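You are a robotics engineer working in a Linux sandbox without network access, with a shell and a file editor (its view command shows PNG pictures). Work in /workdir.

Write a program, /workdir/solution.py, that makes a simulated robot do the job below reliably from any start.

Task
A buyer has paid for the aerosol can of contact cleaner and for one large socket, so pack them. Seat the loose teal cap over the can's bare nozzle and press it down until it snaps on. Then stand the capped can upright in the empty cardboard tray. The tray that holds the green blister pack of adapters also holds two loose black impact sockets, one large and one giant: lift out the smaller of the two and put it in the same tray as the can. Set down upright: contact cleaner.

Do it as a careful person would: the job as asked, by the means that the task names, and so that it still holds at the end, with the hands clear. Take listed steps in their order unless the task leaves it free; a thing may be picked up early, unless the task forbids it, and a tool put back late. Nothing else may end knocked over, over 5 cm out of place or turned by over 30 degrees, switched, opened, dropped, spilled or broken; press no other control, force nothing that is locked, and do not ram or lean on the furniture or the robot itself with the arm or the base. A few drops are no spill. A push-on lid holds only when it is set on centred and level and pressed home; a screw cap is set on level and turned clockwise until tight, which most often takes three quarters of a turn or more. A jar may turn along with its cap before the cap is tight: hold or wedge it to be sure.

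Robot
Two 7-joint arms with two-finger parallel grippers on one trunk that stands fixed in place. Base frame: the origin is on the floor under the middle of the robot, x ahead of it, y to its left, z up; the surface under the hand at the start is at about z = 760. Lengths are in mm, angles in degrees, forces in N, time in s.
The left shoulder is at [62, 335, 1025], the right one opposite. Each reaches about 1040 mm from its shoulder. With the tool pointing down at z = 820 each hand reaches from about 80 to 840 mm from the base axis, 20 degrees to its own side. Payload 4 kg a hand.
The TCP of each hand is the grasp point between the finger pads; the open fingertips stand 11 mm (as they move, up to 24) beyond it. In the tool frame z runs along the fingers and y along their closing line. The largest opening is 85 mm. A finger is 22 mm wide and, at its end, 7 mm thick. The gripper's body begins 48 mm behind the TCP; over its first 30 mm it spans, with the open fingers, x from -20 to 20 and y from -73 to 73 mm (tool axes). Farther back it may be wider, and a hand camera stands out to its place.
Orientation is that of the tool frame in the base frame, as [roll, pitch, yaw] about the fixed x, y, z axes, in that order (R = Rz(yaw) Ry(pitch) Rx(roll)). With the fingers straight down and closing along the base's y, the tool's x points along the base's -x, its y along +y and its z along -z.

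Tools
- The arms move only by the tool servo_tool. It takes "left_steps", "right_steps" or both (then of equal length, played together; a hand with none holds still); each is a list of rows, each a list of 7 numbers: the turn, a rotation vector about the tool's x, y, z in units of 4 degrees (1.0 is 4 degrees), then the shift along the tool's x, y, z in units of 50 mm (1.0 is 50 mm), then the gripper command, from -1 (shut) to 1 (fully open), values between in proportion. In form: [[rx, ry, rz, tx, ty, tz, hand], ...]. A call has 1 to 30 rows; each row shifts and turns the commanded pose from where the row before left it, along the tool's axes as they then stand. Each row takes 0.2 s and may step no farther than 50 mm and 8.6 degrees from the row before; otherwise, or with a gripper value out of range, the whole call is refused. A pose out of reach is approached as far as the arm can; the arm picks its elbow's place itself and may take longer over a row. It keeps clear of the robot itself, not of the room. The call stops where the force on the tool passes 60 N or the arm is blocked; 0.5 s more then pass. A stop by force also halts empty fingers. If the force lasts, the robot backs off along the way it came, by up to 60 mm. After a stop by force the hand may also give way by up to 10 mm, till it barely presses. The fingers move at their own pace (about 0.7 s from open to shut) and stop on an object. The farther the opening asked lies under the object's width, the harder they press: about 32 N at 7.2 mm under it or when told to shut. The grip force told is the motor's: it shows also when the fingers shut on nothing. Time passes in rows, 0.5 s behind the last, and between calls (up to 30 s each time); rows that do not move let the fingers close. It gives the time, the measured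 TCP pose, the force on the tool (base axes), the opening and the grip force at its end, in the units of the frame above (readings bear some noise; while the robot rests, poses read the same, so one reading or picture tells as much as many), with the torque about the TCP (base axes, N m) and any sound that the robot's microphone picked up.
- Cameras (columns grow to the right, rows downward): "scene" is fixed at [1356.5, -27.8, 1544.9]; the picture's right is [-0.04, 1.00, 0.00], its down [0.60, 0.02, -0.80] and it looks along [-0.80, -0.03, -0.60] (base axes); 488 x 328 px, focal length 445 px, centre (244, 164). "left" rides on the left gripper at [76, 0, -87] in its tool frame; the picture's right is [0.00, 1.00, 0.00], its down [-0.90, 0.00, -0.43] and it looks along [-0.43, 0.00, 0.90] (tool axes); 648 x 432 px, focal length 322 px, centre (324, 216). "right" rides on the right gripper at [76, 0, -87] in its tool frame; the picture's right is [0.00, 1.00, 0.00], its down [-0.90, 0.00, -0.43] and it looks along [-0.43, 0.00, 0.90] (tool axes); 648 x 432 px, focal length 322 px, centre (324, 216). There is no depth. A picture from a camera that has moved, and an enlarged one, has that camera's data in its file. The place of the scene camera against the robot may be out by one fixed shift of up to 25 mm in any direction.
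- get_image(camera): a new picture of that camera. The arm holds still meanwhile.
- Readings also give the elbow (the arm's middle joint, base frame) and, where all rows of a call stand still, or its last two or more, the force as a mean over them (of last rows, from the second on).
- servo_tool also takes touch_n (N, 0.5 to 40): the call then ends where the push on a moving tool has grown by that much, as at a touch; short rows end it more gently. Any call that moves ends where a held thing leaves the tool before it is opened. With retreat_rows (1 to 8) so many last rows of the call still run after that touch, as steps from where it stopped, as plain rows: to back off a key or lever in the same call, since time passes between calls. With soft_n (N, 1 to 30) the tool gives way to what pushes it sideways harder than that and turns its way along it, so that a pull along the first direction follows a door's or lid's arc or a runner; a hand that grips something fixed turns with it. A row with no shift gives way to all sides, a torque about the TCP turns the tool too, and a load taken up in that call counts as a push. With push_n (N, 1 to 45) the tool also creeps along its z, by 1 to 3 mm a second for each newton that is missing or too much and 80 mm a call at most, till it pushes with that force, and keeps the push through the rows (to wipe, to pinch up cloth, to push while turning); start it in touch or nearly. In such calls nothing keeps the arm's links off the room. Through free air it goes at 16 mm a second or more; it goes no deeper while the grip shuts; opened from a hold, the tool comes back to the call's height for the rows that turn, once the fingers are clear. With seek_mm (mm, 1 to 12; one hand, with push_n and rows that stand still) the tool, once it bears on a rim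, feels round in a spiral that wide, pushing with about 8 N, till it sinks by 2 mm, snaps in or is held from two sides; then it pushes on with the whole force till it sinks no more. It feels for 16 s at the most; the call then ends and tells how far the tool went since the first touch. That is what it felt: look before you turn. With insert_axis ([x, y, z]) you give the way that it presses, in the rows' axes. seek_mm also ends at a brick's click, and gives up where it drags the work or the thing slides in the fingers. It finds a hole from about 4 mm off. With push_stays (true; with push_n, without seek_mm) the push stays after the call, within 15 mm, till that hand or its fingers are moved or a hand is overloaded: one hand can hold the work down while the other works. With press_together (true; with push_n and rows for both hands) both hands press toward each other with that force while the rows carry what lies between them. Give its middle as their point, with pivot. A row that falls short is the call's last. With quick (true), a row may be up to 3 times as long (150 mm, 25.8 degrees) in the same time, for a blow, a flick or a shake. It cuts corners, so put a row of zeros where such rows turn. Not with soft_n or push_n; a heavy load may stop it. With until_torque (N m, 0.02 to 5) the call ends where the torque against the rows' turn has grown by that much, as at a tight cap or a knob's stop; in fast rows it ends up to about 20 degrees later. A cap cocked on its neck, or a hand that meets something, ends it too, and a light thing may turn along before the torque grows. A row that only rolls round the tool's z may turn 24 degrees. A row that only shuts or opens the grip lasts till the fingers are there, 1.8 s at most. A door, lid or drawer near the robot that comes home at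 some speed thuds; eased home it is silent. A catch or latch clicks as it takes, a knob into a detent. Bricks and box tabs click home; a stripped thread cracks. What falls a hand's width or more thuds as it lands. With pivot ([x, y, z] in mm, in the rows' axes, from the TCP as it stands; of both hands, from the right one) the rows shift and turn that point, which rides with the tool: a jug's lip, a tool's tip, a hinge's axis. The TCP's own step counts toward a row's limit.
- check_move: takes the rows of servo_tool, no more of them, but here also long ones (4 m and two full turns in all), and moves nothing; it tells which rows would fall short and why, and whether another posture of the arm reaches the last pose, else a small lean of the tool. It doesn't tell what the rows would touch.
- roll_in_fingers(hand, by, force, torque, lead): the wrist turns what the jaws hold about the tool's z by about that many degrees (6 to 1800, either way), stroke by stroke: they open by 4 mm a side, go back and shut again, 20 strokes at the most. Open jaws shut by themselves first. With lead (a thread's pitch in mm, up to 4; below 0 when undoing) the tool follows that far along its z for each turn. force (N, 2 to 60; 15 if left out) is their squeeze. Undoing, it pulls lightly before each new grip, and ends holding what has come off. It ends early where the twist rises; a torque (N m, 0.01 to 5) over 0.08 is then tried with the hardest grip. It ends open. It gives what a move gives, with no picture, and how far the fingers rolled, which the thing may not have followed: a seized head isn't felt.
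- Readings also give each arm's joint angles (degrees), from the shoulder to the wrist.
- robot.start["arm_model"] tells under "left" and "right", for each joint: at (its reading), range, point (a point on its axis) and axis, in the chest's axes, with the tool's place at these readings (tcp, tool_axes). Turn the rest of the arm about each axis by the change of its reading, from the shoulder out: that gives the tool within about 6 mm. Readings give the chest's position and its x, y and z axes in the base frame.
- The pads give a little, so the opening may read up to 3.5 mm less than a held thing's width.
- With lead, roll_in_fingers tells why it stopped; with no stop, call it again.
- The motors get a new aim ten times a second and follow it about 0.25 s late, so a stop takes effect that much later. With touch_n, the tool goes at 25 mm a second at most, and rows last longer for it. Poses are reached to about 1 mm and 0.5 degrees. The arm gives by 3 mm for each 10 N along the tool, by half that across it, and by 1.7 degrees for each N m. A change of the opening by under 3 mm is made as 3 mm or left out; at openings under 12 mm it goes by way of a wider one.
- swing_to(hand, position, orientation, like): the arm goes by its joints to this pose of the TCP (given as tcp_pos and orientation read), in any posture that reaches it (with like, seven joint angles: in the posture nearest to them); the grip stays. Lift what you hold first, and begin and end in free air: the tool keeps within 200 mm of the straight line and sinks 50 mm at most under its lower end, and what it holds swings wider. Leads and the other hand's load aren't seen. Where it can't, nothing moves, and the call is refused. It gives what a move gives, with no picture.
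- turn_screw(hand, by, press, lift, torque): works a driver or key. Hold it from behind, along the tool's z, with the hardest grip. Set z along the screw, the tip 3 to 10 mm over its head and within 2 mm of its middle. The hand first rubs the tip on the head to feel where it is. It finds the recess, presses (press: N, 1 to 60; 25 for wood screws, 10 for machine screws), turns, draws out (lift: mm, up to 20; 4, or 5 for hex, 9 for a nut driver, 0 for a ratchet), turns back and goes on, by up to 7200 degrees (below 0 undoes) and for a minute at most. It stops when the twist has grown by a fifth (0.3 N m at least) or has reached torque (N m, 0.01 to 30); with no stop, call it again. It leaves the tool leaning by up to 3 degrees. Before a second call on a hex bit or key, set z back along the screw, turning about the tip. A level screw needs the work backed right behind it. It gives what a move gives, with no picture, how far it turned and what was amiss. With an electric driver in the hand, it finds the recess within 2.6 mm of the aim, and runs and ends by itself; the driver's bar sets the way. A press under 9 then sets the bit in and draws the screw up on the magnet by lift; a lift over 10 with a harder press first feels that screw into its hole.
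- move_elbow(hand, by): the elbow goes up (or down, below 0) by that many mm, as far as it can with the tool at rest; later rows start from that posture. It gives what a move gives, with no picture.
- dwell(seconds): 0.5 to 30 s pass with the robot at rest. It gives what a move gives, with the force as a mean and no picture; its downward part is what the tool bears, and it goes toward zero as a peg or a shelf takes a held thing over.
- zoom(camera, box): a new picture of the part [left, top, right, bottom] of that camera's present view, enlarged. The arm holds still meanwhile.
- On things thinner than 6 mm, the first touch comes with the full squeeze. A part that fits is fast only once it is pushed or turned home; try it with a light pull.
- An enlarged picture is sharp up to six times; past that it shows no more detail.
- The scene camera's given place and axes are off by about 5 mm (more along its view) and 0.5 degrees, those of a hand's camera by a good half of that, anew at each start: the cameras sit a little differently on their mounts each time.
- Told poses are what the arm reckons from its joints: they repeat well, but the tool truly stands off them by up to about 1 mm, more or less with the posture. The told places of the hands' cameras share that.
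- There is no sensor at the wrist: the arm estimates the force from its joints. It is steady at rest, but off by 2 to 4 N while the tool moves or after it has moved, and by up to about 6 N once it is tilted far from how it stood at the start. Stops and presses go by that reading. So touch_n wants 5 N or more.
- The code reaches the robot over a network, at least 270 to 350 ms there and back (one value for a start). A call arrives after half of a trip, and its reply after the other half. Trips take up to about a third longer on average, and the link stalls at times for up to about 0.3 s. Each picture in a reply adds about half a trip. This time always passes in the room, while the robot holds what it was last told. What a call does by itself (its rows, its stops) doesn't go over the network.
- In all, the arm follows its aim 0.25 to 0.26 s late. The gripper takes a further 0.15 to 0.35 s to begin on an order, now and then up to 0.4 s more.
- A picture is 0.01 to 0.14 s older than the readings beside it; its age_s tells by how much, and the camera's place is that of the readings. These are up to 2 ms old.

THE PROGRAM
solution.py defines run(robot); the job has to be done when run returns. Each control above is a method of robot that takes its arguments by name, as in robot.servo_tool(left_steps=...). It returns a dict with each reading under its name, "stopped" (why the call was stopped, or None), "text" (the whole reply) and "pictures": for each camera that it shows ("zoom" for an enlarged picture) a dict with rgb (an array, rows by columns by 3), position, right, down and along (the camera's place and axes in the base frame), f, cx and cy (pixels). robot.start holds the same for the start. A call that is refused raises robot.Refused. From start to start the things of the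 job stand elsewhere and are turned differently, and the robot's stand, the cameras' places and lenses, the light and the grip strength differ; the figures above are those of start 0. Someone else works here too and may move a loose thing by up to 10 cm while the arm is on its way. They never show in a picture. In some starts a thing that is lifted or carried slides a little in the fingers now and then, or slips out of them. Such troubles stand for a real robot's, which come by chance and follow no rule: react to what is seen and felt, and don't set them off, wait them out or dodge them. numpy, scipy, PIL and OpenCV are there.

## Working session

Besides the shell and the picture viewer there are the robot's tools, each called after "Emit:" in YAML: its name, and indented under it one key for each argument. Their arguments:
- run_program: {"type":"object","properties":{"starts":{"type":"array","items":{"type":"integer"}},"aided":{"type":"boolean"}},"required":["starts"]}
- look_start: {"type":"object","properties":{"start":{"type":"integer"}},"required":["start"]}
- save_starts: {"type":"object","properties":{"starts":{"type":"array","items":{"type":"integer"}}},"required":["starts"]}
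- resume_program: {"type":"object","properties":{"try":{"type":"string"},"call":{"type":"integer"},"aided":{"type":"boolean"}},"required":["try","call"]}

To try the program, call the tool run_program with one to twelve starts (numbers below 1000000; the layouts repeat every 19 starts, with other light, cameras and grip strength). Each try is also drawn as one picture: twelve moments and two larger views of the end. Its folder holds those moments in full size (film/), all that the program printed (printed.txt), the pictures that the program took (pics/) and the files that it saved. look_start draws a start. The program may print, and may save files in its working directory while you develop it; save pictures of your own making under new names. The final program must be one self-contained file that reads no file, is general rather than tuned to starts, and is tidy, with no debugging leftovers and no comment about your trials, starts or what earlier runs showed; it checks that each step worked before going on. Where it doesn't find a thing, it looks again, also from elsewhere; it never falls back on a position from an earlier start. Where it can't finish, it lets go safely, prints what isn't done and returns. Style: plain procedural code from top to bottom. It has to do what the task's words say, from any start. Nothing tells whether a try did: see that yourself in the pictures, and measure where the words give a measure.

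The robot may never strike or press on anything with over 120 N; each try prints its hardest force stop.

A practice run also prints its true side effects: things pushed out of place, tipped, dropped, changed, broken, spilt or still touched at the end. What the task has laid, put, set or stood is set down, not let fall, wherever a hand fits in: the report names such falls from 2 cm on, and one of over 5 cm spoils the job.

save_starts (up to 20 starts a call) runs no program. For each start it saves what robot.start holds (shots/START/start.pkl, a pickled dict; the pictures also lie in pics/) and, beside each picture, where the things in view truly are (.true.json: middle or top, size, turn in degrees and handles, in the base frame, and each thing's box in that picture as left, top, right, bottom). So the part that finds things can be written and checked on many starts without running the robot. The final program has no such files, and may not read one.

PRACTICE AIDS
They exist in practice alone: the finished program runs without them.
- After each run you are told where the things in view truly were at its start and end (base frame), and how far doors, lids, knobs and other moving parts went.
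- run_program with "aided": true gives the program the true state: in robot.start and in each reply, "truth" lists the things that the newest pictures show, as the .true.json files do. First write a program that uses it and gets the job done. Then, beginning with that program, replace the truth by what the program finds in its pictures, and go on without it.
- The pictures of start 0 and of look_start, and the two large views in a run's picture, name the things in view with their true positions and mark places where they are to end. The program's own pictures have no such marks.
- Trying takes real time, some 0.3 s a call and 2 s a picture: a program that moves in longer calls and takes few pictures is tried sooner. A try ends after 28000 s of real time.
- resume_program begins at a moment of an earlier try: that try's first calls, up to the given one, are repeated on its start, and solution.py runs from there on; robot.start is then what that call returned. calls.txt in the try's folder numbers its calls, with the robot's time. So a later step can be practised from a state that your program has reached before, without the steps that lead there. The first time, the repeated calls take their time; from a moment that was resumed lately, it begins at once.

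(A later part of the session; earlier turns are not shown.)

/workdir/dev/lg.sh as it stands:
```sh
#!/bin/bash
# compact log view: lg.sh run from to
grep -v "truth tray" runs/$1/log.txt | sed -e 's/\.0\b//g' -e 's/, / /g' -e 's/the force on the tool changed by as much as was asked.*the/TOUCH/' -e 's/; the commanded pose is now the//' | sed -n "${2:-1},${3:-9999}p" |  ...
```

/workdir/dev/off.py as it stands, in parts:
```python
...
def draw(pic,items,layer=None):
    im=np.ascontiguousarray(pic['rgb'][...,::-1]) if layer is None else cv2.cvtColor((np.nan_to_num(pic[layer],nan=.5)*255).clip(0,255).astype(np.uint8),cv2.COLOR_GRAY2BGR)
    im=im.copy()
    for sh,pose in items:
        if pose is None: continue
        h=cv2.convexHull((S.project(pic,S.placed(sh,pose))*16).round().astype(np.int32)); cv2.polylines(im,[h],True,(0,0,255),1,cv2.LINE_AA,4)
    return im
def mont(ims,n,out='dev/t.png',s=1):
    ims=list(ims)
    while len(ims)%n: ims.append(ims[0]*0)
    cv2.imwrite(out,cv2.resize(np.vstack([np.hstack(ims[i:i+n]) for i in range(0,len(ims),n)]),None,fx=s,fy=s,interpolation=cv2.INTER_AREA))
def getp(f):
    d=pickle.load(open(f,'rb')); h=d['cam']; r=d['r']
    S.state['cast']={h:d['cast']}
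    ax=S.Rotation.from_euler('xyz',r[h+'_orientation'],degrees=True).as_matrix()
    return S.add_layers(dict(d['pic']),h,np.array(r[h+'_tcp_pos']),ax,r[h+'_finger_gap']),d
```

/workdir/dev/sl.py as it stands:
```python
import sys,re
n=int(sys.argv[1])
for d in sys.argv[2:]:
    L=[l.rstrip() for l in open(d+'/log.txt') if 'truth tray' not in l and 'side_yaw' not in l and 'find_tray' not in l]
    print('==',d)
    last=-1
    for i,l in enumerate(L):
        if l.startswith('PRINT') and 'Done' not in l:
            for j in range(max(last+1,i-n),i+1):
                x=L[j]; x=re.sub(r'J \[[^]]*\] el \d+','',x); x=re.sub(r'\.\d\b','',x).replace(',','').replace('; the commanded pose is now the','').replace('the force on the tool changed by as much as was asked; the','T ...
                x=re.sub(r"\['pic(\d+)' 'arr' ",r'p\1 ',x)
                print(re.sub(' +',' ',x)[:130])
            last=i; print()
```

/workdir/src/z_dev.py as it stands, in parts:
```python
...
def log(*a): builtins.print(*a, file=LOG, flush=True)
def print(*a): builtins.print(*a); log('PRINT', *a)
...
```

Emit:
run_program:
  starts: [1,4,13,12,14,15]
  aided: true

```text
start 1: the program ran to its end; ended at 221 s after 129 calls; force stops 0; side effects: none; picture: runs/015_start1/film.png
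truly, at the start (base frame, mm): contact cleaner can middle [457.0, -213.0, 841.0], turned -17.0 degrees; sold tray top [750.0, -310.0, 764.0], turned -90.0 degrees; large impact socket middle [587.0, 275.0, 792.0], turned -52.0 degrees; impact socket middle [520.0, 55.0, 796.0], turned -4.0 degrees; impact socket middle [613.0, 24.0, 794.0], turned -57.0 degrees; sliding head middle [567.0, 183.0, 838.0], slid to 0.0 (shut -171.0, open 197.0); sliding t-bar middle [554.0, 184.0, 838.0], turned 175.0 degrees; impact socket middle [547.0, 116.0, 795.0], turned -17.0 degrees; drive adapter middle [637.0, 151.0, 827.0], turned -6.0 degrees; impact socket middle [430.0, 36.0, 794.0], turned -34.0 degrees; impact socket middle [637.0, 86.0, 794.0], turned -26.0 degrees; socket middle [487.0, 130.0, 796.0], turned -86.0 degrees; heavy socket tray middle [551.0, 69.0, 790.0], turned -90.0 degrees; impact socket middle [598.0, 136.0, 790.0], turned -59.0 degrees; impact socket middle [699.0, 13.0, 794.0], turned -71.0 degrees; socket middle [418.0, 111.0, 794.0], turned -21.0 degrees
truly, at the end (base frame, mm): contact cleaner can middle [801.0, -310.0, 844.0], turned -84.0 degrees; sold tray top [750.0, -310.0, 764.0], turned -90.0 degrees; large impact socket middle [669.0, -271.0, 792.0], turned -39.0 degrees; lid middle [801.0, -310.0, 916.0], turned -103.0 degrees; sold tray middle [750.0, -310.0, 787.0], turned -90.0 degrees; sliding head middle [567.0, 183.0, 838.0], slid to 0.0 (shut -171.0, open 197.0); sliding t-bar middle [554.0, 184.0, 838.0], turned 175.0 degrees; drive adapter middle [637.0, 151.0, 827.0], turned -6.0 degrees; impact socket middle [637.0, 86.0, 794.0], turned -26.0 degrees; impact socket middle [547.0, 116.0, 795.0], turned -17.0 degrees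; drive adapter middle [676.0, 163.0, 810.0], turned -77.0 degrees; impact socket middle [598.0, 136.0, 790.0], turned -59.0 degrees; deep socket middle [879.0, -127.0, 791.0], turned 7.0 degrees; impact socket middle [613.0, 24.0, 794.0], turned -57.0 degrees; impact socket middle [520.0, 55.0, 796.0], turned -4.0 degrees; socket middle [824.0, -112.0, 780.0], turned 3.0 degrees
truly, parts that move: sliding head slides from -171 (shut) to 197 (open) mm: 0 at the start, 0 to 0 on the way, 0 at the end
Trying again: the socket isn't where it was seen
Done: the capped can and the large socket stand in the tray.

start 4: the program ran to its end; ended at 244 s after 151 calls; force stops 0; side effects: none; picture: runs/015_start4/film.png
truly, at the start (base frame, mm): contact cleaner can middle [524.0, -252.0, 841.0], turned -136.0 degrees; sold tray top [850.0, -360.0, 764.0], turned -90.0 degrees; large impact socket middle [687.0, 225.0, 792.0], turned -52.0 degrees; impact socket middle [530.0, -14.0, 794.0], turned -34.0 degrees; socket middle [518.0, 61.0, 794.0], turned -21.0 degrees; impact socket middle [620.0, 5.0, 796.0], turned -4.0 degrees; socket middle [587.0, 80.0, 796.0], turned -86.0 degrees; sliding t-bar middle [654.0, 134.0, 838.0], turned 175.0 degrees; sliding head middle [667.0, 133.0, 838.0], slid to 0.0 (shut -171.0, open 197.0); impact socket middle [647.0, 66.0, 795.0], turned -17.0 degrees; heavy socket tray middle [651.0, 19.0, 790.0], turned -90.0 degrees; drive adapter middle [737.0, 101.0, 827.0], turned -6.0 degrees; impact socket middle [713.0, -26.0, 794.0], turned -57.0 degrees; impact socket middle [698.0, 86.0, 790.0], turned -59.0 degrees; impact socket middle [737.0, 36.0, 794.0], turned -26.0 degrees; extension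 bar middle [694.0, 122.0, 774.0], turned 178.0 degrees
truly, at the end (base frame, mm): contact cleaner can middle [905.0, -353.0, 844.0], turned 164.0 degrees; sold tray top [850.0, -360.0, 764.0], turned -90.0 degrees; large impact socket middle [771.0, -396.0, 792.0], turned -105.0 degrees; lid middle [905.0, -353.0, 916.0], turned -106.0 degrees; sold tray middle [850.0, -360.0, 787.0], turned -90.0 degrees; sliding t-bar middle [654.0, 134.0, 838.0], turned 175.0 degrees; sliding head middle [667.0, 133.0, 838.0], slid to 0.0 (shut -171.0, open 197.0); drive adapter middle [737.0, 101.0, 827.0], turned -6.0 degrees; socket middle [587.0, 80.0, 796.0], turned -86.0 degrees; deep socket middle [979.0, -177.0, 791.0], turned 7.0 degrees; impact socket middle [647.0, 66.0, 795.0], turned -17.0 degrees; socket middle [924.0, -162.0, 780.0], turned 3.0 degrees; socket middle [518.0, 61.0, 794.0], turned -21.0 degrees; impact socket middle [620.0, 5.0, 796.0], turned -4.0 degrees; impact socket middle [698.0, 86.0, 790.0], turned -59.0 degrees; ratchet handle middle [845.0, -575.0, 777.0], turned 0.0 degrees
truly, parts that move: sliding head slides from -171 (shut) to 197 (open) mm: 0 at the start, 0 to 0 on the way, 0 at the end
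Trying again: the can slid in the fingers
Trying again: the right hand can't reach its aim
Trying again: the right hand can't reach its aim
Trying again: the right hand can't reach its aim
Done: the capped can and the large socket stand in the tray.

start 13: the program ran to its end; ended at 441 s after 232 calls; force stops 0; side effects: none; picture: runs/015_start13/film.png
truly, at the start (base frame, mm): contact cleaner can middle [410.0, -85.0, 841.0], turned -79.0 degrees; sold tray top [750.0, -260.0, 764.0], turned -90.0 degrees; large impact socket middle [587.0, 325.0, 792.0], turned -52.0 degrees; sliding t-bar middle [554.0, 234.0, 838.0], turned 175.0 degrees; socket middle [418.0, 161.0, 794.0], turned -21.0 degrees; sliding head middle [567.0, 233.0, 838.0], slid to 0.0 (shut -171.0, open 197.0); impact socket middle [430.0, 86.0, 794.0], turned -34.0 degrees; socket middle [487.0, 180.0, 796.0], turned -86.0 degrees; impact socket middle [520.0, 105.0, 796.0], turned -4.0 degrees; impact socket middle [547.0, 166.0, 795.0], turned -17.0 degrees; drive adapter middle [637.0, 201.0, 827.0], turned -6.0 degrees; heavy socket tray middle [551.0, 118.0, 790.0], turned -90.0 degrees; impact socket middle [598.0, 186.0, 790.0], turned -59.0 degrees; impact socket middle [613.0, 74.0, 794.0], turned -57.0 degrees; impact socket middle [637.0, 136.0, 794.0], turned -26.0 degrees; lid middle [460.0, -250.0, 783.0], turned -90.0 degrees
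truly, at the end (base frame, mm): contact cleaner can middle [813.0, -256.0, 844.0], turned -150.0 degrees; sold tray top [750.0, -260.0, 764.0], turned -90.0 degrees; large impact socket middle [676.0, -217.0, 792.0], turned -60.0 degrees; lid middle [813.0, -256.0, 916.0], turned -136.0 degrees; sold tray middle [750.0, -260.0, 787.0], turned -90.0 degrees; drive adapter middle [637.0, 201.0, 827.0], turned -6.0 degrees; sliding head middle [567.0, 233.0, 838.0], slid to 0.0 (shut -171.0, open 197.0); sliding t-bar middle [554.0, 234.0, 838.0], turned 175.0 degrees; impact socket middle [613.0, 74.0, 794.0], turned -57.0 degrees; impact socket middle [637.0, 136.0, 794.0], turned -26.0 degrees; deep socket middle [879.0, -77.0, 791.0], turned 7.0 degrees; impact socket middle [520.0, 105.0, 796.0], turned -4.0 degrees; impact socket middle [547.0, 166.0, 795.0], turned -17.0 degrees; socket middle [824.0, -62.0, 780.0], turned 3.0 degrees; impact socket middle [598.0, 186.0, 790.0], turned -59.0 degrees; drive adapter middle [676.0, 213.0, 810.0], turned -77.0 degrees
truly, parts that move: sliding head slides from -171 (shut) to 197 (open) mm: 0 at the start, 0 to 0 on the way, 0 at the end; pliers handle turns from 0 (shut) to 32 (open) degrees: 0.8 at the start, 0.8 to 0.8 on the way, 0.8 at the end
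Trying again: the held thing slipped out
Trying again: the held thing slipped out
Trying again: the held thing slipped out
Done: the capped can and the large socket stand in the tray.

start 12: the program ran to its end; ended at 210 s after 122 calls; force stops 0; side effects: none; picture: runs/015_start12/film.png
truly, at the start (base frame, mm): contact cleaner can middle [658.0, -130.0, 841.0], turned 12.0 degrees; sold tray top [800.0, -310.0, 764.0], turned -90.0 degrees; large impact socket middle [637.0, 275.0, 792.0], turned -52.0 degrees; socket middle [468.0, 111.0, 794.0], turned -21.0 degrees; socket middle [537.0, 130.0, 796.0], turned -86.0 degrees; sliding t-bar middle [604.0, 184.0, 838.0], turned 175.0 degrees; impact socket middle [480.0, 36.0, 794.0], turned -34.0 degrees; sliding head middle [617.0, 183.0, 838.0], slid to 0.0 (shut -171.0, open 197.0); lid middle [510.0, -300.0, 783.0], turned -90.0 degrees; impact socket middle [570.0, 55.0, 796.0], turned -4.0 degrees; impact socket middle [597.0, 116.0, 795.0], turned -17.0 degrees; heavy socket tray middle [601.0, 68.0, 790.0], turned -90.0 degrees; drive adapter middle [687.0, 151.0, 827.0], turned -6.0 degrees; impact socket middle [648.0, 136.0, 790.0], turned -59.0 degrees; giant impact socket middle [561.0, 314.0, 806.0], turned -122.0 degrees; impact socket middle [663.0, 24.0, 794.0], turned -57.0 degrees
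truly, at the end (base frame, mm): contact cleaner can middle [856.0, -310.0, 844.0], turned -27.0 degrees; sold tray top [800.0, -310.0, 764.0], turned -90.0 degrees; large impact socket middle [719.0, -269.0, 792.0], turned 76.0 degrees; lid middle [856.0, -310.0, 916.0], turned -118.0 degrees; sold tray middle [800.0, -310.0, 787.0], turned -90.0 degrees; sliding head middle [617.0, 183.0, 838.0], slid to 0.0 (shut -171.0, open 197.0); sliding t-bar middle [604.0, 184.0, 838.0], turned 175.0 degrees; drive adapter middle [687.0, 151.0, 827.0], turned -6.0 degrees; impact socket middle [597.0, 116.0, 795.0], turned -17.0 degrees; impact socket middle [570.0, 55.0, 796.0], turned -4.0 degrees; socket middle [537.0, 130.0, 796.0], turned -86.0 degrees; deep socket middle [929.0, -127.0, 791.0], turned 7.0 degrees; impact socket middle [648.0, 136.0, 790.0], turned -59.0 degrees; socket middle [874.0, -112.0, 780.0], turned 3.0 degrees; impact socket middle [687.0, 86.0, 794.0], turned -26.0 degrees; impact socket middle [663.0, 24.0, 794.0], turned -57.0 degrees
truly, parts that move: sliding head slides from -171 (shut) to 197 (open) mm: 0 at the start, 0 to 0 on the way, 0 at the end
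Done: the capped can and the large socket stand in the tray.

start 14: the program ran to its end; ended at 202 s after 117 calls; force stops 0; side effects: none; picture: runs/015_start14/film.png
truly, at the start (base frame, mm): contact cleaner can middle [475.0, -216.0, 841.0], turned 101.0 degrees; sold tray top [750.0, -360.0, 764.0], turned -90.0 degrees; large impact socket middle [587.0, 225.0, 792.0], turned -52.0 degrees; sliding t-bar middle [554.0, 134.0, 838.0], turned 175.0 degrees; sliding head middle [567.0, 133.0, 838.0], slid to 0.0 (shut -171.0, open 197.0); impact socket middle [430.0, -14.0, 794.0], turned -34.0 degrees; impact socket middle [520.0, 5.0, 796.0], turned -4.0 degrees; socket middle [487.0, 80.0, 796.0], turned -86.0 degrees; socket middle [418.0, 61.0, 794.0], turned -21.0 degrees; lid middle [460.0, -350.0, 783.0], turned -90.0 degrees; impact socket middle [547.0, 66.0, 795.0], turned -17.0 degrees; drive adapter middle [637.0, 101.0, 827.0], turned -6.0 degrees; impact socket middle [613.0, -26.0, 794.0], turned -57.0 degrees; heavy socket tray middle [551.0, 19.0, 790.0], turned -90.0 degrees; impact socket middle [598.0, 86.0, 790.0], turned -59.0 degrees; impact socket middle [637.0, 36.0, 794.0], turned -26.0 degrees
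truly, at the end (base frame, mm): contact cleaner can middle [811.0, -362.0, 844.0], turned 36.0 degrees; sold tray top [750.0, -360.0, 764.0], turned -90.0 degrees; large impact socket middle [675.0, -400.0, 792.0], turned -11.0 degrees; lid middle [810.0, -362.0, 918.0], turned -169.0 degrees; sold tray middle [750.0, -360.0, 787.0], turned -90.0 degrees; sliding head middle [567.0, 133.0, 838.0], slid to 0.0 (shut -171.0, open 197.0); sliding t-bar middle [554.0, 134.0, 838.0], turned 175.0 degrees; drive adapter middle [637.0, 101.0, 827.0], turned -6.0 degrees; drive adapter middle [676.0, 113.0, 810.0], turned -77.0 degrees; impact socket middle [598.0, 86.0, 790.0], turned -59.0 degrees; impact socket middle [547.0, 66.0, 795.0], turned -17.0 degrees; deep socket middle [879.0, -177.0, 791.0], turned 7.0 degrees; impact socket middle [637.0, 36.0, 794.0], turned -26.0 degrees; socket middle [824.0, -162.0, 780.0], turned 3.0 degrees; flat screwdriver middle [867.0, 186.0, 873.0], turned 3.0 degrees; impact socket middle [679.0, 74.0, 789.0], turned -77.0 degrees
truly, parts that move: sliding head slides from -171 (shut) to 197 (open) mm: 0 at the start, 0 to 0 on the way, 0 at the end
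Done: the capped can and the large socket stand in the tray.

start 15: the program ran to its end; ended at 407 s after 206 calls; force stops 0; side effects: socket large tipped; socket large on the floor; picture: runs/015_start15/film.png
truly, at the start (base frame, mm): contact cleaner can middle [436.0, -146.0, 841.0], turned 27.0 degrees; sold tray top [750.0, -310.0, 764.0], turned -90.0 degrees; large impact socket middle [587.0, 275.0, 792.0], turned -52.0 degrees; lid middle [460.0, -300.0, 783.0], turned -90.0 degrees; sliding t-bar middle [554.0, 184.0, 838.0], turned 175.0 degrees; sliding head middle [567.0, 183.0, 838.0], slid to 0.0 (shut -171.0, open 197.0); impact socket middle [430.0, 36.0, 794.0], turned -34.0 degrees; impact socket middle [520.0, 55.0, 796.0], turned -4.0 degrees; socket middle [418.0, 111.0, 794.0], turned -21.0 degrees; socket middle [487.0, 130.0, 796.0], turned -86.0 degrees; impact socket middle [547.0, 116.0, 795.0], turned -17.0 degrees; drive adapter middle [637.0, 151.0, 827.0], turned -6.0 degrees; impact socket middle [613.0, 24.0, 794.0], turned -57.0 degrees; heavy socket tray middle [551.0, 68.0, 790.0], turned -90.0 degrees; impact socket middle [598.0, 136.0, 790.0], turned -59.0 degrees; impact socket middle [637.0, 86.0, 794.0], turned -26.0 degrees
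truly, at the end (base frame, mm): contact cleaner can middle [809.0, -313.0, 844.0], turned -51.0 degrees; sold tray top [750.0, -310.0, 764.0], turned -90.0 degrees; sliding head middle [567.0, 183.0, 838.0], slid to 0.0 (shut -171.0, open 197.0); sliding t-bar middle [554.0, 184.0, 838.0], turned 175.0 degrees; drive adapter middle [637.0, 151.0, 827.0], turned -6.0 degrees; impact socket middle [637.0, 86.0, 794.0], turned -26.0 degrees; impact socket middle [547.0, 116.0, 795.0], turned -17.0 degrees; drive adapter middle [676.0, 163.0, 810.0], turned -77.0 degrees; impact socket middle [598.0, 136.0, 790.0], turned -59.0 degrees; impact socket middle [613.0, 24.0, 794.0], turned -57.0 degrees; impact socket middle [520.0, 55.0, 796.0], turned -4.0 degrees; impact socket middle [679.0, 124.0, 789.0], turned -77.0 degrees; socket middle [487.0, 130.0, 796.0], turned -86.0 degrees; impact socket middle [707.0, 80.0, 791.0], turned -55.0 degrees; heavy socket tray middle [551.0, 68.0, 790.0], turned -90.0 degrees; extension bar middle [594.0, 172.0, 774.0], turned 178.0 degrees
truly, parts that move: sliding head slides from -171 (shut) to 197 (open) mm: 0 at the start, 0 to 0 on the way, 0 at the end
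Trying again: the held thing slipped out
Trying again: the thing isn't where it was seen
Trying again: the thing isn't where it was seen
Trying again: the thing isn't where it was seen
Trying again: the thing isn't where it was seen
Trying again: the thing isn't where it was seen
Trying again: the thing isn't where it was seen
Trying again: the thing isn't where it was seen
Trying again: the thing isn't where it was seen
Trying again: the thing isn't where it was seen
Trying again: the thing isn't where it was seen
Trying again: the thing isn't where it was seen
Trying again: the thing isn't where it was seen
Trying again: the thing isn't where it was seen
Trying again: the thing isn't where it was seen
Trying again: the thing isn't where it was seen
Stopped: it didn't work in 16 tries. Not done: put the socket in the tray; check the tray.
```

```bash
cd /workdir; python dev/sl.py 7 runs/015_start4 | cut -c1-170 | head -40; echo; dev/lg.sh 015_start15 | grep -n "" | awk -F: '{print}' | grep -A32 -m1 -B10 "left the tool" | cut -c1-175
```

```text
== runs/015_start4
 t81 r [635 -283 921] [38 69] F [-2 1 -1] gap 65 23 
 truth can [ 650. -271. 842.] tilt 0 yaw -157
 truth lid [ 650. -272. 914.] tilt 0 yaw -67
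 find_held_cap p19 [637 -281 984 38 0]] -> [653 -269 912 38 -1] 0.0s
 t83 r [635 -283 922] [38 69] F [-2 1 -1] gap 65 22 
 t84 r [635 -283 920] [38 69] F [-1 0 0] gap 65 23 TOUCH
 t85 r [635 -283 920] [38 69] F [-1 0 1] gap 85 0 
PRINT Trying again: the can slid in the fingers

 t227 r [738 -393 985] [-5 24] F [0 0 0] gap 85 0 
 find_socket ['pic47' [769 -397 792] 110 'bench'] -> None 0.1s
 find_fallen_socket ['pic47' [769 -397 792] 110 'bench'] -> None 0.0s
 find_socket ['pic47' [849 -357 787 -0 0] 190 'card'] -> [771 -396 792 75 0] 0.3s
 t231 r [865 -356 1041] [-1 25] F [0 1 1] gap 85 0 
 t232 r [865 -355 1042] [-1 25] F [0 2 -1] gap 85 0 
 t233 r [865 -355 1042] [-1 25] F [-0 1 -1] gap 85 0 
PRINT Trying again: the right hand can't reach its aim

 t234 r [866 -354 1042] [-1 25] F [0 2 0] gap 85 0 
 t235 r [866 -353 1043] [-1 25] F [0 1 1] gap 85 0 
 t236 r [866 -354 1043] [-1 25] F [0 1 1] gap 85 0 
PRINT Trying again: the right hand can't reach its aim

 t237 r [867 -354 1043] [-1 25] F [0 1 -0] gap 85 0 
 t238 r [867 -354 1043] [-1 25] F [0 1 -1] gap 85 0 
 t239 r [867 -354 1043] [-1 25] F [0 1 -1] gap 85 0 
PRINT Trying again: the right hand can't reach its aim


112:   find_socket ['pic34' [587.8 274.4 792] 110 'card'] -> [587.8 274.3 792 38.6 0] 0.2s
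113:   roomiest_yaw ['left' 'socket' 'pic34' [587.8 274.3 792 38.6 0] [587.8 274.3 807] 10 74 None] -> -61.4 0.0s
114:    t133.7 l [556.3 278.6 984.7] [-6.7 24.7] F [0.1 0.8 -0.2] gap 74.5 0 J [-9 15 -18 107 9 34 -7] el 1431  
115:    t136.9 l [588.4 274.4 985.8] [-61 10] F [0.6 1.3 0.3] gap 74.5 0 J [-20 34 -35 79 12 67 47] el 1376  
116:    t138.3 l [587.6 273.9 877.5] [-61.1 10] F [2 1 0.8] gap 74.5 0 J [-18 40 -32 89 15 50 46] el 1347  
117:   find_socket ['pic35' [587.8 274.3 792 38.6 0] 110 'card'] -> [588 273.6 792 37.7 0] 0.1s
118:    t142.7 l [587.4 274 806.5] [-61 10] F [0.4 -0.4 0.1] gap 74.5 0 J [-16 46 -28 93 18 41 44] el 1319  
119:    t144.2 l [586.9 273.9 807.3] [-61.2 10.1] F [-1.3 -1 1.3] gap 59.3 25.5 J [-17 46 -29 92 18 41 45] el 1318  
120:    t146.1 l [586.4 274.4 924.4] [-61.2 9.8] F [0.3 1.2 -8.7] gap 58.5 25.5 J [-19 37 -34 86 15 57 46] el 1363  
121:        truth sock [586. 276. 907.] tilt 2 yaw -50
122:    t149.8 l [471.5 -221.2 927.7] [-53.8 10.4] F [-0.9 1.2 -0.3] gap 48.3 0.2 J [45 52 -22 50 19 70 -9] el 1285  the held thing left the tool thud
123:        truth sock [ 301. -200.  664.] tilt 108 yaw -87
124:PRINT Trying again: the held thing slipped out
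125:    t151.4 l [471.5 -221.3 928] [-53.8 10.4] F [-0.9 1.2 -0.6] gap 85.1 0 J [45 52 -22 50 19 70 -8] el 1283  thud thud thud
126:        truth sock [ -483. -1119.    34.] tilt 95 yaw -71
127:    t152.8 l [464.2 -210.4 996.6] [-53.8 10.4] F [1 0.4 -0.9] gap 85.1 0 J [45 48 -23 45 18 78 -7] el 1306  
128:        truth sock [ -494. -1756.    30.] tilt 92 yaw 70
129:    t156.4 l [599.4 108.4 1121.1] [-85 54.9] F [-0.7 0.1 0.8] gap 85.1 0.1 J [-35 46 -67 74 -10 61 74] el 1320  
130:        truth sock [-1624. -2392.    30.] tilt 92 yaw 168
131:    t158.2 l [600.2 111.2 1119.8] [-85 55.1] F [-0.7 -0.1 1.4] gap 85.1 0 J [-35 47 -67 74 -10 61 74] el 1318  
132:        truth sock [-1744. -2360.    30.] tilt 92 yaw -137
133:    t160.9 r [500 -281.4 1099.4] [7.3 24.9] F [-0.1 0.6 1.1] gap 85.1 0.1 J [-8 1 -14 101 0 53 2] el 1446  
134:   find_socket ['pic36' [471.1 -220 760] 420 'bench'] -> None 1.0s
135:   find_fallen_socket ['pic36' [471.1 -220 760] 420 'bench'] -> None 0.3s
136:   find_socket ['pic36' [751.1 -309.3 787 -0.1 0] 190 'card'] -> None 0.4s
137:   find_fallen_socket ['pic36' [751.1 -309.3 787 -0.1 0] 190 'card'] -> None 0.3s
138:   find_socket ['pic37' [471.1 -220 760] 420 'bench'] -> None 1.3s
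139:   find_fallen_socket ['pic37' [471.1 -220 760] 420 'bench'] -> None 0.6s
140:   find_socket ['pic37' [751.1 -309.3 787 -0.1 0] 190 'card'] -> None 0.4s
141:   find_fallen_socket ['pic37' [751.1 -309.3 787 -0.1 0] 190 'card'] -> None 0.2s
142:    t169.3 r [699.4 -300.2 1101.1] [3.2 25.2] F [0.2 0.5 0.3] gap 85.1 0 J [-4 28 -10 65 6 62 -3] el 1396  
143:   find_socket ['pic38' [471.1 -220 760] 420 'bench'] -> None 0.4s
144:   find_fallen_socket ['pic38' [471.1 -220 760] 420 'bench'] -> [816.2 -60.7 790 89.9 90] 0.7s
145:    t173.1 r [787.1 -71.5 984.4] [19.9 24.5] F [0.2 -1.3 1.9] gap 85.1 0.1 J [16 52 -11 42 11 62 -4] el 1284  
146:   find_socket ['pic39' [816.2 -60.7 790 89.9 90] 110 'bench'] -> None 0.1s
147:   find_fallen_socket ['pic39' [816.2 -60.7 790 89.9 90] 110 'bench'] -> None 0.6s
148:   find_socket ['pic39' [751.1 -309.3 787 -0.1 0] 190 'card'] -> None 0.1s
149:   find_fallen_socket ['pic39' [751.1 -309.3 787 -0.1 0] 190 'card'] -> None 0.0s
150:PRINT Trying again: the thing isn't where it was seen
151:    t175.5 l [599.9 109.7 1120] [-85 55.2] F [-0.3 1.3 1.1] gap 85.1 0 J [-35 47 -67 74 -10 61 74] el 1318  
152:    t177.7 r [699.1 -299.7 1099.8] [3.1 25.5] F [0.1 1.6 0.4] gap 85.1 0.2 J [-4 28 -11 66 7 61 -4] el 1396  
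153:   find_socket ['pic40' [471.1 -220 760] 420 'bench'] -> None 0.6s
154:   find_fallen_socket ['pic40' [471.1 -220 760] 420 'bench'] -> [816.3 -61.9 790 90.1 90] 0.6s
```

```bash
cd /workdir && dev/lg.sh 015_start13 | grep "PRINT\|truth sock\|left the tool\|fallen\|tip_over\|carry\|thud" | cut -c1-150 | tail -42
```

```text
   find_fallen_socket ['pic40' [377.6 -150.7 788 0 180] 110 'bench'] -> [377.5 -150.7 788 0 180] 0.4s
        truth sock [ 377. -151.  860.] tilt 180 yaw 49
        truth sock [ 481. -318.  859.] tilt 179 yaw 140
        truth sock [ 481. -318.  820.] tilt 179 yaw 139
        truth sock [ 481. -318.  788.] tilt 180 yaw 139
   carry ['right' [480.6 -320 794.6] 74.8 72 [815 -254.9 917 0 0]] -> None 0.0s
   find_fallen_socket ['pic42' [465.6 -220 760] 420 'bench'] -> [481.7 -318.6 788 0 180] 0.7s
   find_fallen_socket ['pic43' [481.7 -318.6 788 0 180] 110 'bench'] -> [481.6 -318.5 788 0 180] 0.4s
   find_fallen_socket ['pic45' [481.6 -318.5 788 0 180] 110 'bench'] -> [481.6 -318.5 788 0 180] 0.3s
        truth sock [ 480. -260.  792.] tilt 97 yaw 173
        truth sock [ 476. -259.  790.] tilt 92 yaw 177
   tip_over ['socket' [481.6 -318.5 788 0 180] 450 30] -> None 0.0s
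   find_fallen_socket ['pic46' [465.6 -220 760] 420 'bench'] -> [476.9 -259.9 790 89.3 90] 0.3s
   find_fallen_socket ['pic47' [476.9 -259.9 790 89.3 90] 110 'bench'] -> [476.5 -259.6 790 89.3 90] 0.3s
   find_fallen_socket ['pic49' [476.5 -259.6 790 89.3 90] 110 'bench'] -> [476.3 -259.9 790 89 90] 0.3s
        truth sock [ 475. -259.  862.] tilt 92 yaw 177
    t289.4 r [481.8 -360.7 868.8] [-0.1 0.5] F [0 0.7 -0.8] gap 48.1 0 J [-8 28 -5 106 3 45 1] el 1396  the held thing left the tool 
        truth sock [ 488. -437.  791.] tilt 174 yaw 157
PRINT Trying again: the held thing slipped out
        truth sock [ 494. -434.  788.] tilt 180 yaw 127
   find_fallen_socket ['pic51' [465.6 -220 760] 420 'bench'] -> [494.5 -434 788 0 180] 0.4s
   find_fallen_socket ['pic52' [494.5 -434 788 0 180] 110 'bench'] -> [494.3 -433.7 788 0 180] 0.3s
   find_fallen_socket ['pic54' [494.3 -433.7 788 0 180] 110 'bench'] -> [494.2 -434.1 788 0 180] 0.4s
        truth sock [ 505. -492.  790.] tilt 93 yaw -177
        truth sock [ 510. -490.  790.] tilt 92 yaw -176
   tip_over ['socket' [494.2 -434.1 788 0 180] 280 30] -> None 0.0s
   find_fallen_socket ['pic55' [465.6 -220 760] 420 'bench'] -> [510.2 -487.4 790 99.9 90] 0.4s
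   find_fallen_socket ['pic56' [510.2 -487.4 790 99.9 90] 110 'bench'] -> [509.9 -489.8 790 100.4 90] 0.2s
   find_fallen_socket ['pic58' [509.9 -489.8 790 100.4 90] 110 'bench'] -> [509.9 -489.6 790 100.8 90] 0.2s
        truth sock [ 510. -491.  789.] tilt 90 yaw -170
        truth sock [ 522. -547.  788.] tilt 0 yaw -94
   tip_over ['socket' [509.9 -489.6 790 100.8 90] 280.8 28] -> None 0.0s
    t392.4 r [521.4 -545.4 875.4] [-23.2 0.2] F [0.6 0.7 -1.1] gap 48.3 0 J [-32 37 -10 88 7 55 -4] el 1362  the held thing left the tool 
        truth sock [ 520. -544.  788.] tilt 0 yaw -96
PRINT Trying again: the held thing slipped out
        truth sock [ 520. -544.  859.] tilt 0 yaw -96
        truth sock [ 676. -218.  860.] tilt 0 yaw -60
        truth sock [ 675. -218.  822.] tilt 0 yaw -60
        truth sock [ 676. -217.  792.] tilt 0 yaw -60
   carry ['right' [675.5 -218.1 807.6] 10.8 68 [815 -254.9 917 0 0]] -> None 0.0s
   find_fallen_socket ['pic69' [675.5 -218.1 792] 110 'bench'] -> None 0.0s
PRINT Done: the capped can and the large socket stand in the tray.
```

```bash
cd /workdir && cat > dev/lay.py <<'EOF'
from off import *
layer=sys.argv[1]; ims=[]
for f in sys.argv[2:]:
    pic,d=getp(f); ims+= [draw(pic,[]),draw(pic,[],layer)]
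mont(ims,4 if len(ims)>2 else 2,'/tmp/a.png',0.62)
EOF
python dev/lay.py bench runs/015_start13/p048* runs/015_start13/p039* runs/015_start15/p038* runs/015_start15/p030*; dev/lg.sh 015_start13 | grep -A12 -B3 -m1 "left the tool" | grep -v find_ | cut -c1-150; for d in runs/01[05]_*; do grep -h "truth sock\| l \[" $d/log.txt | grep -B1 "truth sock" | python -c "
import sys,re
o=[];z=None
for l in sys.stdin:
    m=re.findall(r'-?\d+\.?\d*',l[l.find('['):])
    if ' l [' in l: z=float(m[2])
    elif 'truth' in l and z and len(m)>2: o.append(round(z-float(m[2])))
print('$d',o[:6])"; done
```

```text
    t156 l [587.4 325.9 808] [112.5 10.2] F [-0.4 1.4 1.4] gap 58 24.6 J [9 47 6 83 6 55 -121] el 1312  
    t158 l [587.5 326.2 925.1] [112.6 10.1] F [-0.5 0.2 -8.7] gap 58 24.6 J [8 39 5 75 6 72 -119] el 1353  
        truth sock [587. 325. 909.] tilt 1 yaw -52
    t162.7 l [486.5 -131.8 926.2] [-26.9 10] F [-1.2 0.3 1.2] gap 48.3 0 J [35 46 -30 66 29 66 -39] el 1319  the held thing left the tool thud
        truth sock [ 379. -150.  790.] tilt 178 yaw 51
PRINT Trying again: the held thing slipped out
    t164.5 l [486.2 -131.7 926] [-26.7 10.1] F [-1.2 0.4 0.7] gap 85.1 0 J [35 46 -30 67 29 65 -40] el 1320  
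        truth sock [ 377. -151.  788.] tilt 180 yaw 49
    t166.1 l [475.3 -126.5 995.6] [-26.8 10.1] F [-0.3 -1.8 0.2] gap 85.1 0.1 J [35 41 -31 62 27 74 -37] el 1343  
    t170 l [600.9 109.7 1118.6] [-85 55.2] F [2.9 -0.9 0.8] gap 85.1 0 J [-38 57 -86 74 13 61 58] el 1259  
    t172.9 r [499.4 -281.3 1099.9] [6.9 25.2] F [-0.8 2.2 -0.8] gap 85.1 0 J [-7 1 -13 101 0 53 1] el 1446  
runs/010_start1 [104, 20, 20, 20, 20, 21]
runs/010_start10 [16, 17, 16, 16, 243, 243]
runs/010_start13 [17, 150]
runs/010_start18 [18, 19, 18, 19, 28, 242]
runs/010_start4 [16, 17, 16, 16, 17, 17]
runs/010_start6 [18, 20, 20, 22, 26, 26]
runs/015_start1 [16, 17, 16, 19, 19, 333]
runs/015_start12 [14, 14, 15, 15, 261, 264]
runs/015_start13 [16, 136, 138, 259, 260, 299]
runs/015_start14 [17, 16, 17, 16, 264, 264]
runs/015_start15 [17, 264, 894, 967, 1091, 1090]
runs/015_start4 [16, 17, 17, 17, 17, 262]
```

View /tmp/a.png

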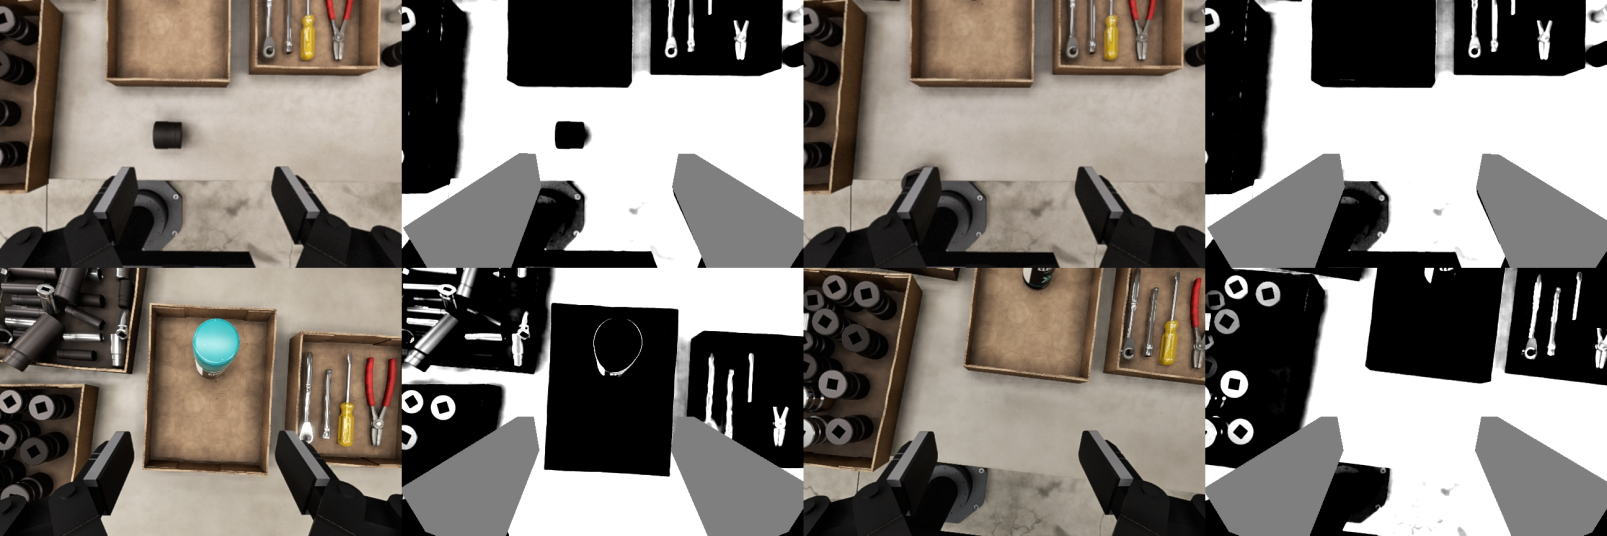

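```bash
cd /workdir && cat > dev/drops.py <<'EOF'
import sys,re,numpy as np
for d in sys.argv[1:]:
    try: L=open(d+'/log.txt').read().split('\n')
    except: continue
    for i,l in enumerate(L):
        if 'left the tool' in l:
            num=lambda s:[float(x) for x in re.findall(r'-?\d+\.?\d*',s[s.find('['):])]
            m=num(l); h=l.split()[1]
            prev=[x for x in L[:i] if re.match(r'\s+t\d.* %s \['%h,x)][-1]; p=num(prev)
            T=[]
            for x in L[i+1:i+9]:
                if 'truth' in x and 'tray' not in x: T.append((x.split()[1],num(x)))
            if not T: print(d[5:],h,m[:5],'no truth'); continue
            n,t=T[0]; t=[x for k,x in T if k==n][-1]
            v=np.array(t[:2])-m[:2]
            print(d[5:],n,h,'from',np.round(p[:3]).astype(int),'at',np.round(m[:3]).astype(int),'yaw %d tilt %d'%(m[3],m[4]),'-> off %d dir %d z %d tilt %d'%(np.hypot(*v),np.degrees(np.arctan2(v[1],v[0])),t[2],t[3]))
EOF
python dev/drops.py runs/*
```

```text
Traceback (most recent call last):
  File "/workdir/dev/drops.py", line 9, in <module>
    prev=[x for x in L[:i] if re.match(r'\s+t\d.* %s \['%h,x)][-1]; p=num(prev)
         ~~~~~~~~~~~~~~~~~~~~~~~~~~~~~~~~~~~~~~~~~~~~~~~~~~~~~^^^^
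IndexError: list index out of range
```

```bash
cd /workdir && python dev/drops.py runs/009* runs/01[0-5]* 2>&1 | tail -30; grep -h -A2 -B2 "left the tool" runs/00[5-8]*/log.txt | cut -c1-170 | head -50
```

```text
009_start1 sock l from [587 276 809] at [586 274 902] yaw 108 tilt 9 -> off 4 dir -15 z 792 tilt 0
009_start1 sock l from [589 273 940] at [ 476 -170  938] yaw -38 tilt 10 -> off 85 dir 99 z 790 tilt 92
010_start1 sock l from [587 275 809] at [585 275 896] yaw -61 tilt 10 -> off 0 dir -90 z 792 tilt 0
010_start1 sock r from [ 467 -216  798] at [ 467 -216  887] yaw 16 tilt 25 -> off 164 dir -80 z 790 tilt 92
010_start13 sock l from [589 325 939] at [ 480 -162  940] yaw -35 tilt 10 -> off 10 dir -64 z 790 tilt 92
010_start18 sock r from [ 539 -187  885] at [ 615 -243  885] yaw 81 tilt 24 -> off 29 dir 140 z 788 tilt 0
010_start18 r [590.0, -223.7, 887.6, 12.1, 25.2] no truth
010_start18 sock r from [ 590 -224  886] at [ 686 -296  886] yaw 4 tilt 24 -> off 41 dir 163 z 788 tilt 0
011_start13 can r from [ 484 -171  860] at [ 544 -200  860] yaw -1 tilt 0 -> off 288 dir -11 z 844 tilt 0
015_start13 sock l from [588 326 925] at [ 486 -132  926] yaw -26 tilt 10 -> off 111 dir -170 z 788 tilt 180
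015_start13 sock r from [ 475 -260  869] at [ 482 -361  869] yaw 0 tilt 0 -> off 74 dir -80 z 788 tilt 180
015_start13 sock r from [ 521 -546  803] at [ 521 -545  875] yaw -23 tilt 0 -> off 1 dir 135 z 788 tilt 0
015_start15 sock l from [586 274 924] at [ 472 -221  928] yaw -53 tilt 10 -> off 3017 dir -133 z 30 tilt 92
      MOVED lid [ 510. -300.  783.] -> [ 510. -299.  799.] tilt 0 yaw -96.0
go right [ 510. -299.  985.]   t 34.8 [510.3, -299.7, 985.3] F [-1.4, -0.3, 1.3] gap 61.9 6.7 J [  23   24   29   91  -12   69 -103] el 1409  
go right [ 526.7 -162.3  985. ]   t 36.5 [514.3, -267.4, 984.6] F [0.0, -1.8, 1.6] gap 60.5 0.2 J [ 22  24  21  89  -9  69 -79] el 1407 stopped in row 5 (right hand): the
      MOVED lid [ 510. -299.  799.] -> [ 512. -285.  783.] tilt 0 yaw -85.0
go right [ 569. -147.  975.]   t 40.3 [568.9, -147.2, 975.3] F [0.0, -0.6, 1.7] gap 60.5 0.0 J [18 35 -4 71  2 74 -1] el 1370  
--
go right [ 460. -350.  797.]   t 28.3 [459.9, -349.6, 797.3] F [1.3, -0.8, 0.4] gap 85.3 0.0 J [   9   34   17  115  -17   33 -103] el 1371  
grip right 60   t 29.8 [459.9, -349.7, 798.0] F [1.2, -0.8, 2.5] gap 61.3 13.2 J [   9   34   17  115  -17   33 -103] el 1371  
go right [ 460. -350.  815.]   t 31.3 [460.5, -349.7, 813.9] F [0.4, -0.9, 0.0] gap 63.7 2.3 J [   9   32   17  114  -15   36 -105] el 1380 stopped in row 1 (right hand):
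grip right 85   t 33.1 [460.6, -349.6, 813.6] F [0.5, -1.2, 1.0] gap 84.8 0.1 J [   9   32   17  114  -15   36 -105] el 1379  
go right [ 461. -350.  980.]   t 35.1 [460.5, -350.2, 981.0] F [0.9, -0.8, -0.2] gap 84.8 0.0 J [  14   17   22  100   -7   64 -113] el 1427  
--
      MOVED can [ 527. -155.  841.] -> [ 528. -155.  858.] tilt 0 yaw 84.0
      MOVED lid [ 527. -155.  913.] -> [ 527. -155.  931.] tilt 0 yaw 31.0
go right [ 528. -155.  985.]   t 69.2 [528.5, -155.6, 986.0] F [-2.2, 0.0, 0.6] gap 50.0 0.0 J [  9  15 -14 107   7  33  -6] el 1431 stopped in row 2 (right hand): the he
grip right 85   t 70.9 [528.3, -155.6, 985.9] F [-2.8, -0.4, 0.9] gap 84.7 0.0 J [  9  15 -14 107   7  33  -6] el 1431  
      MOVED can [ 528. -155.  858.] -> [586. -63. 793.] tilt 90 yaw -74.0
```

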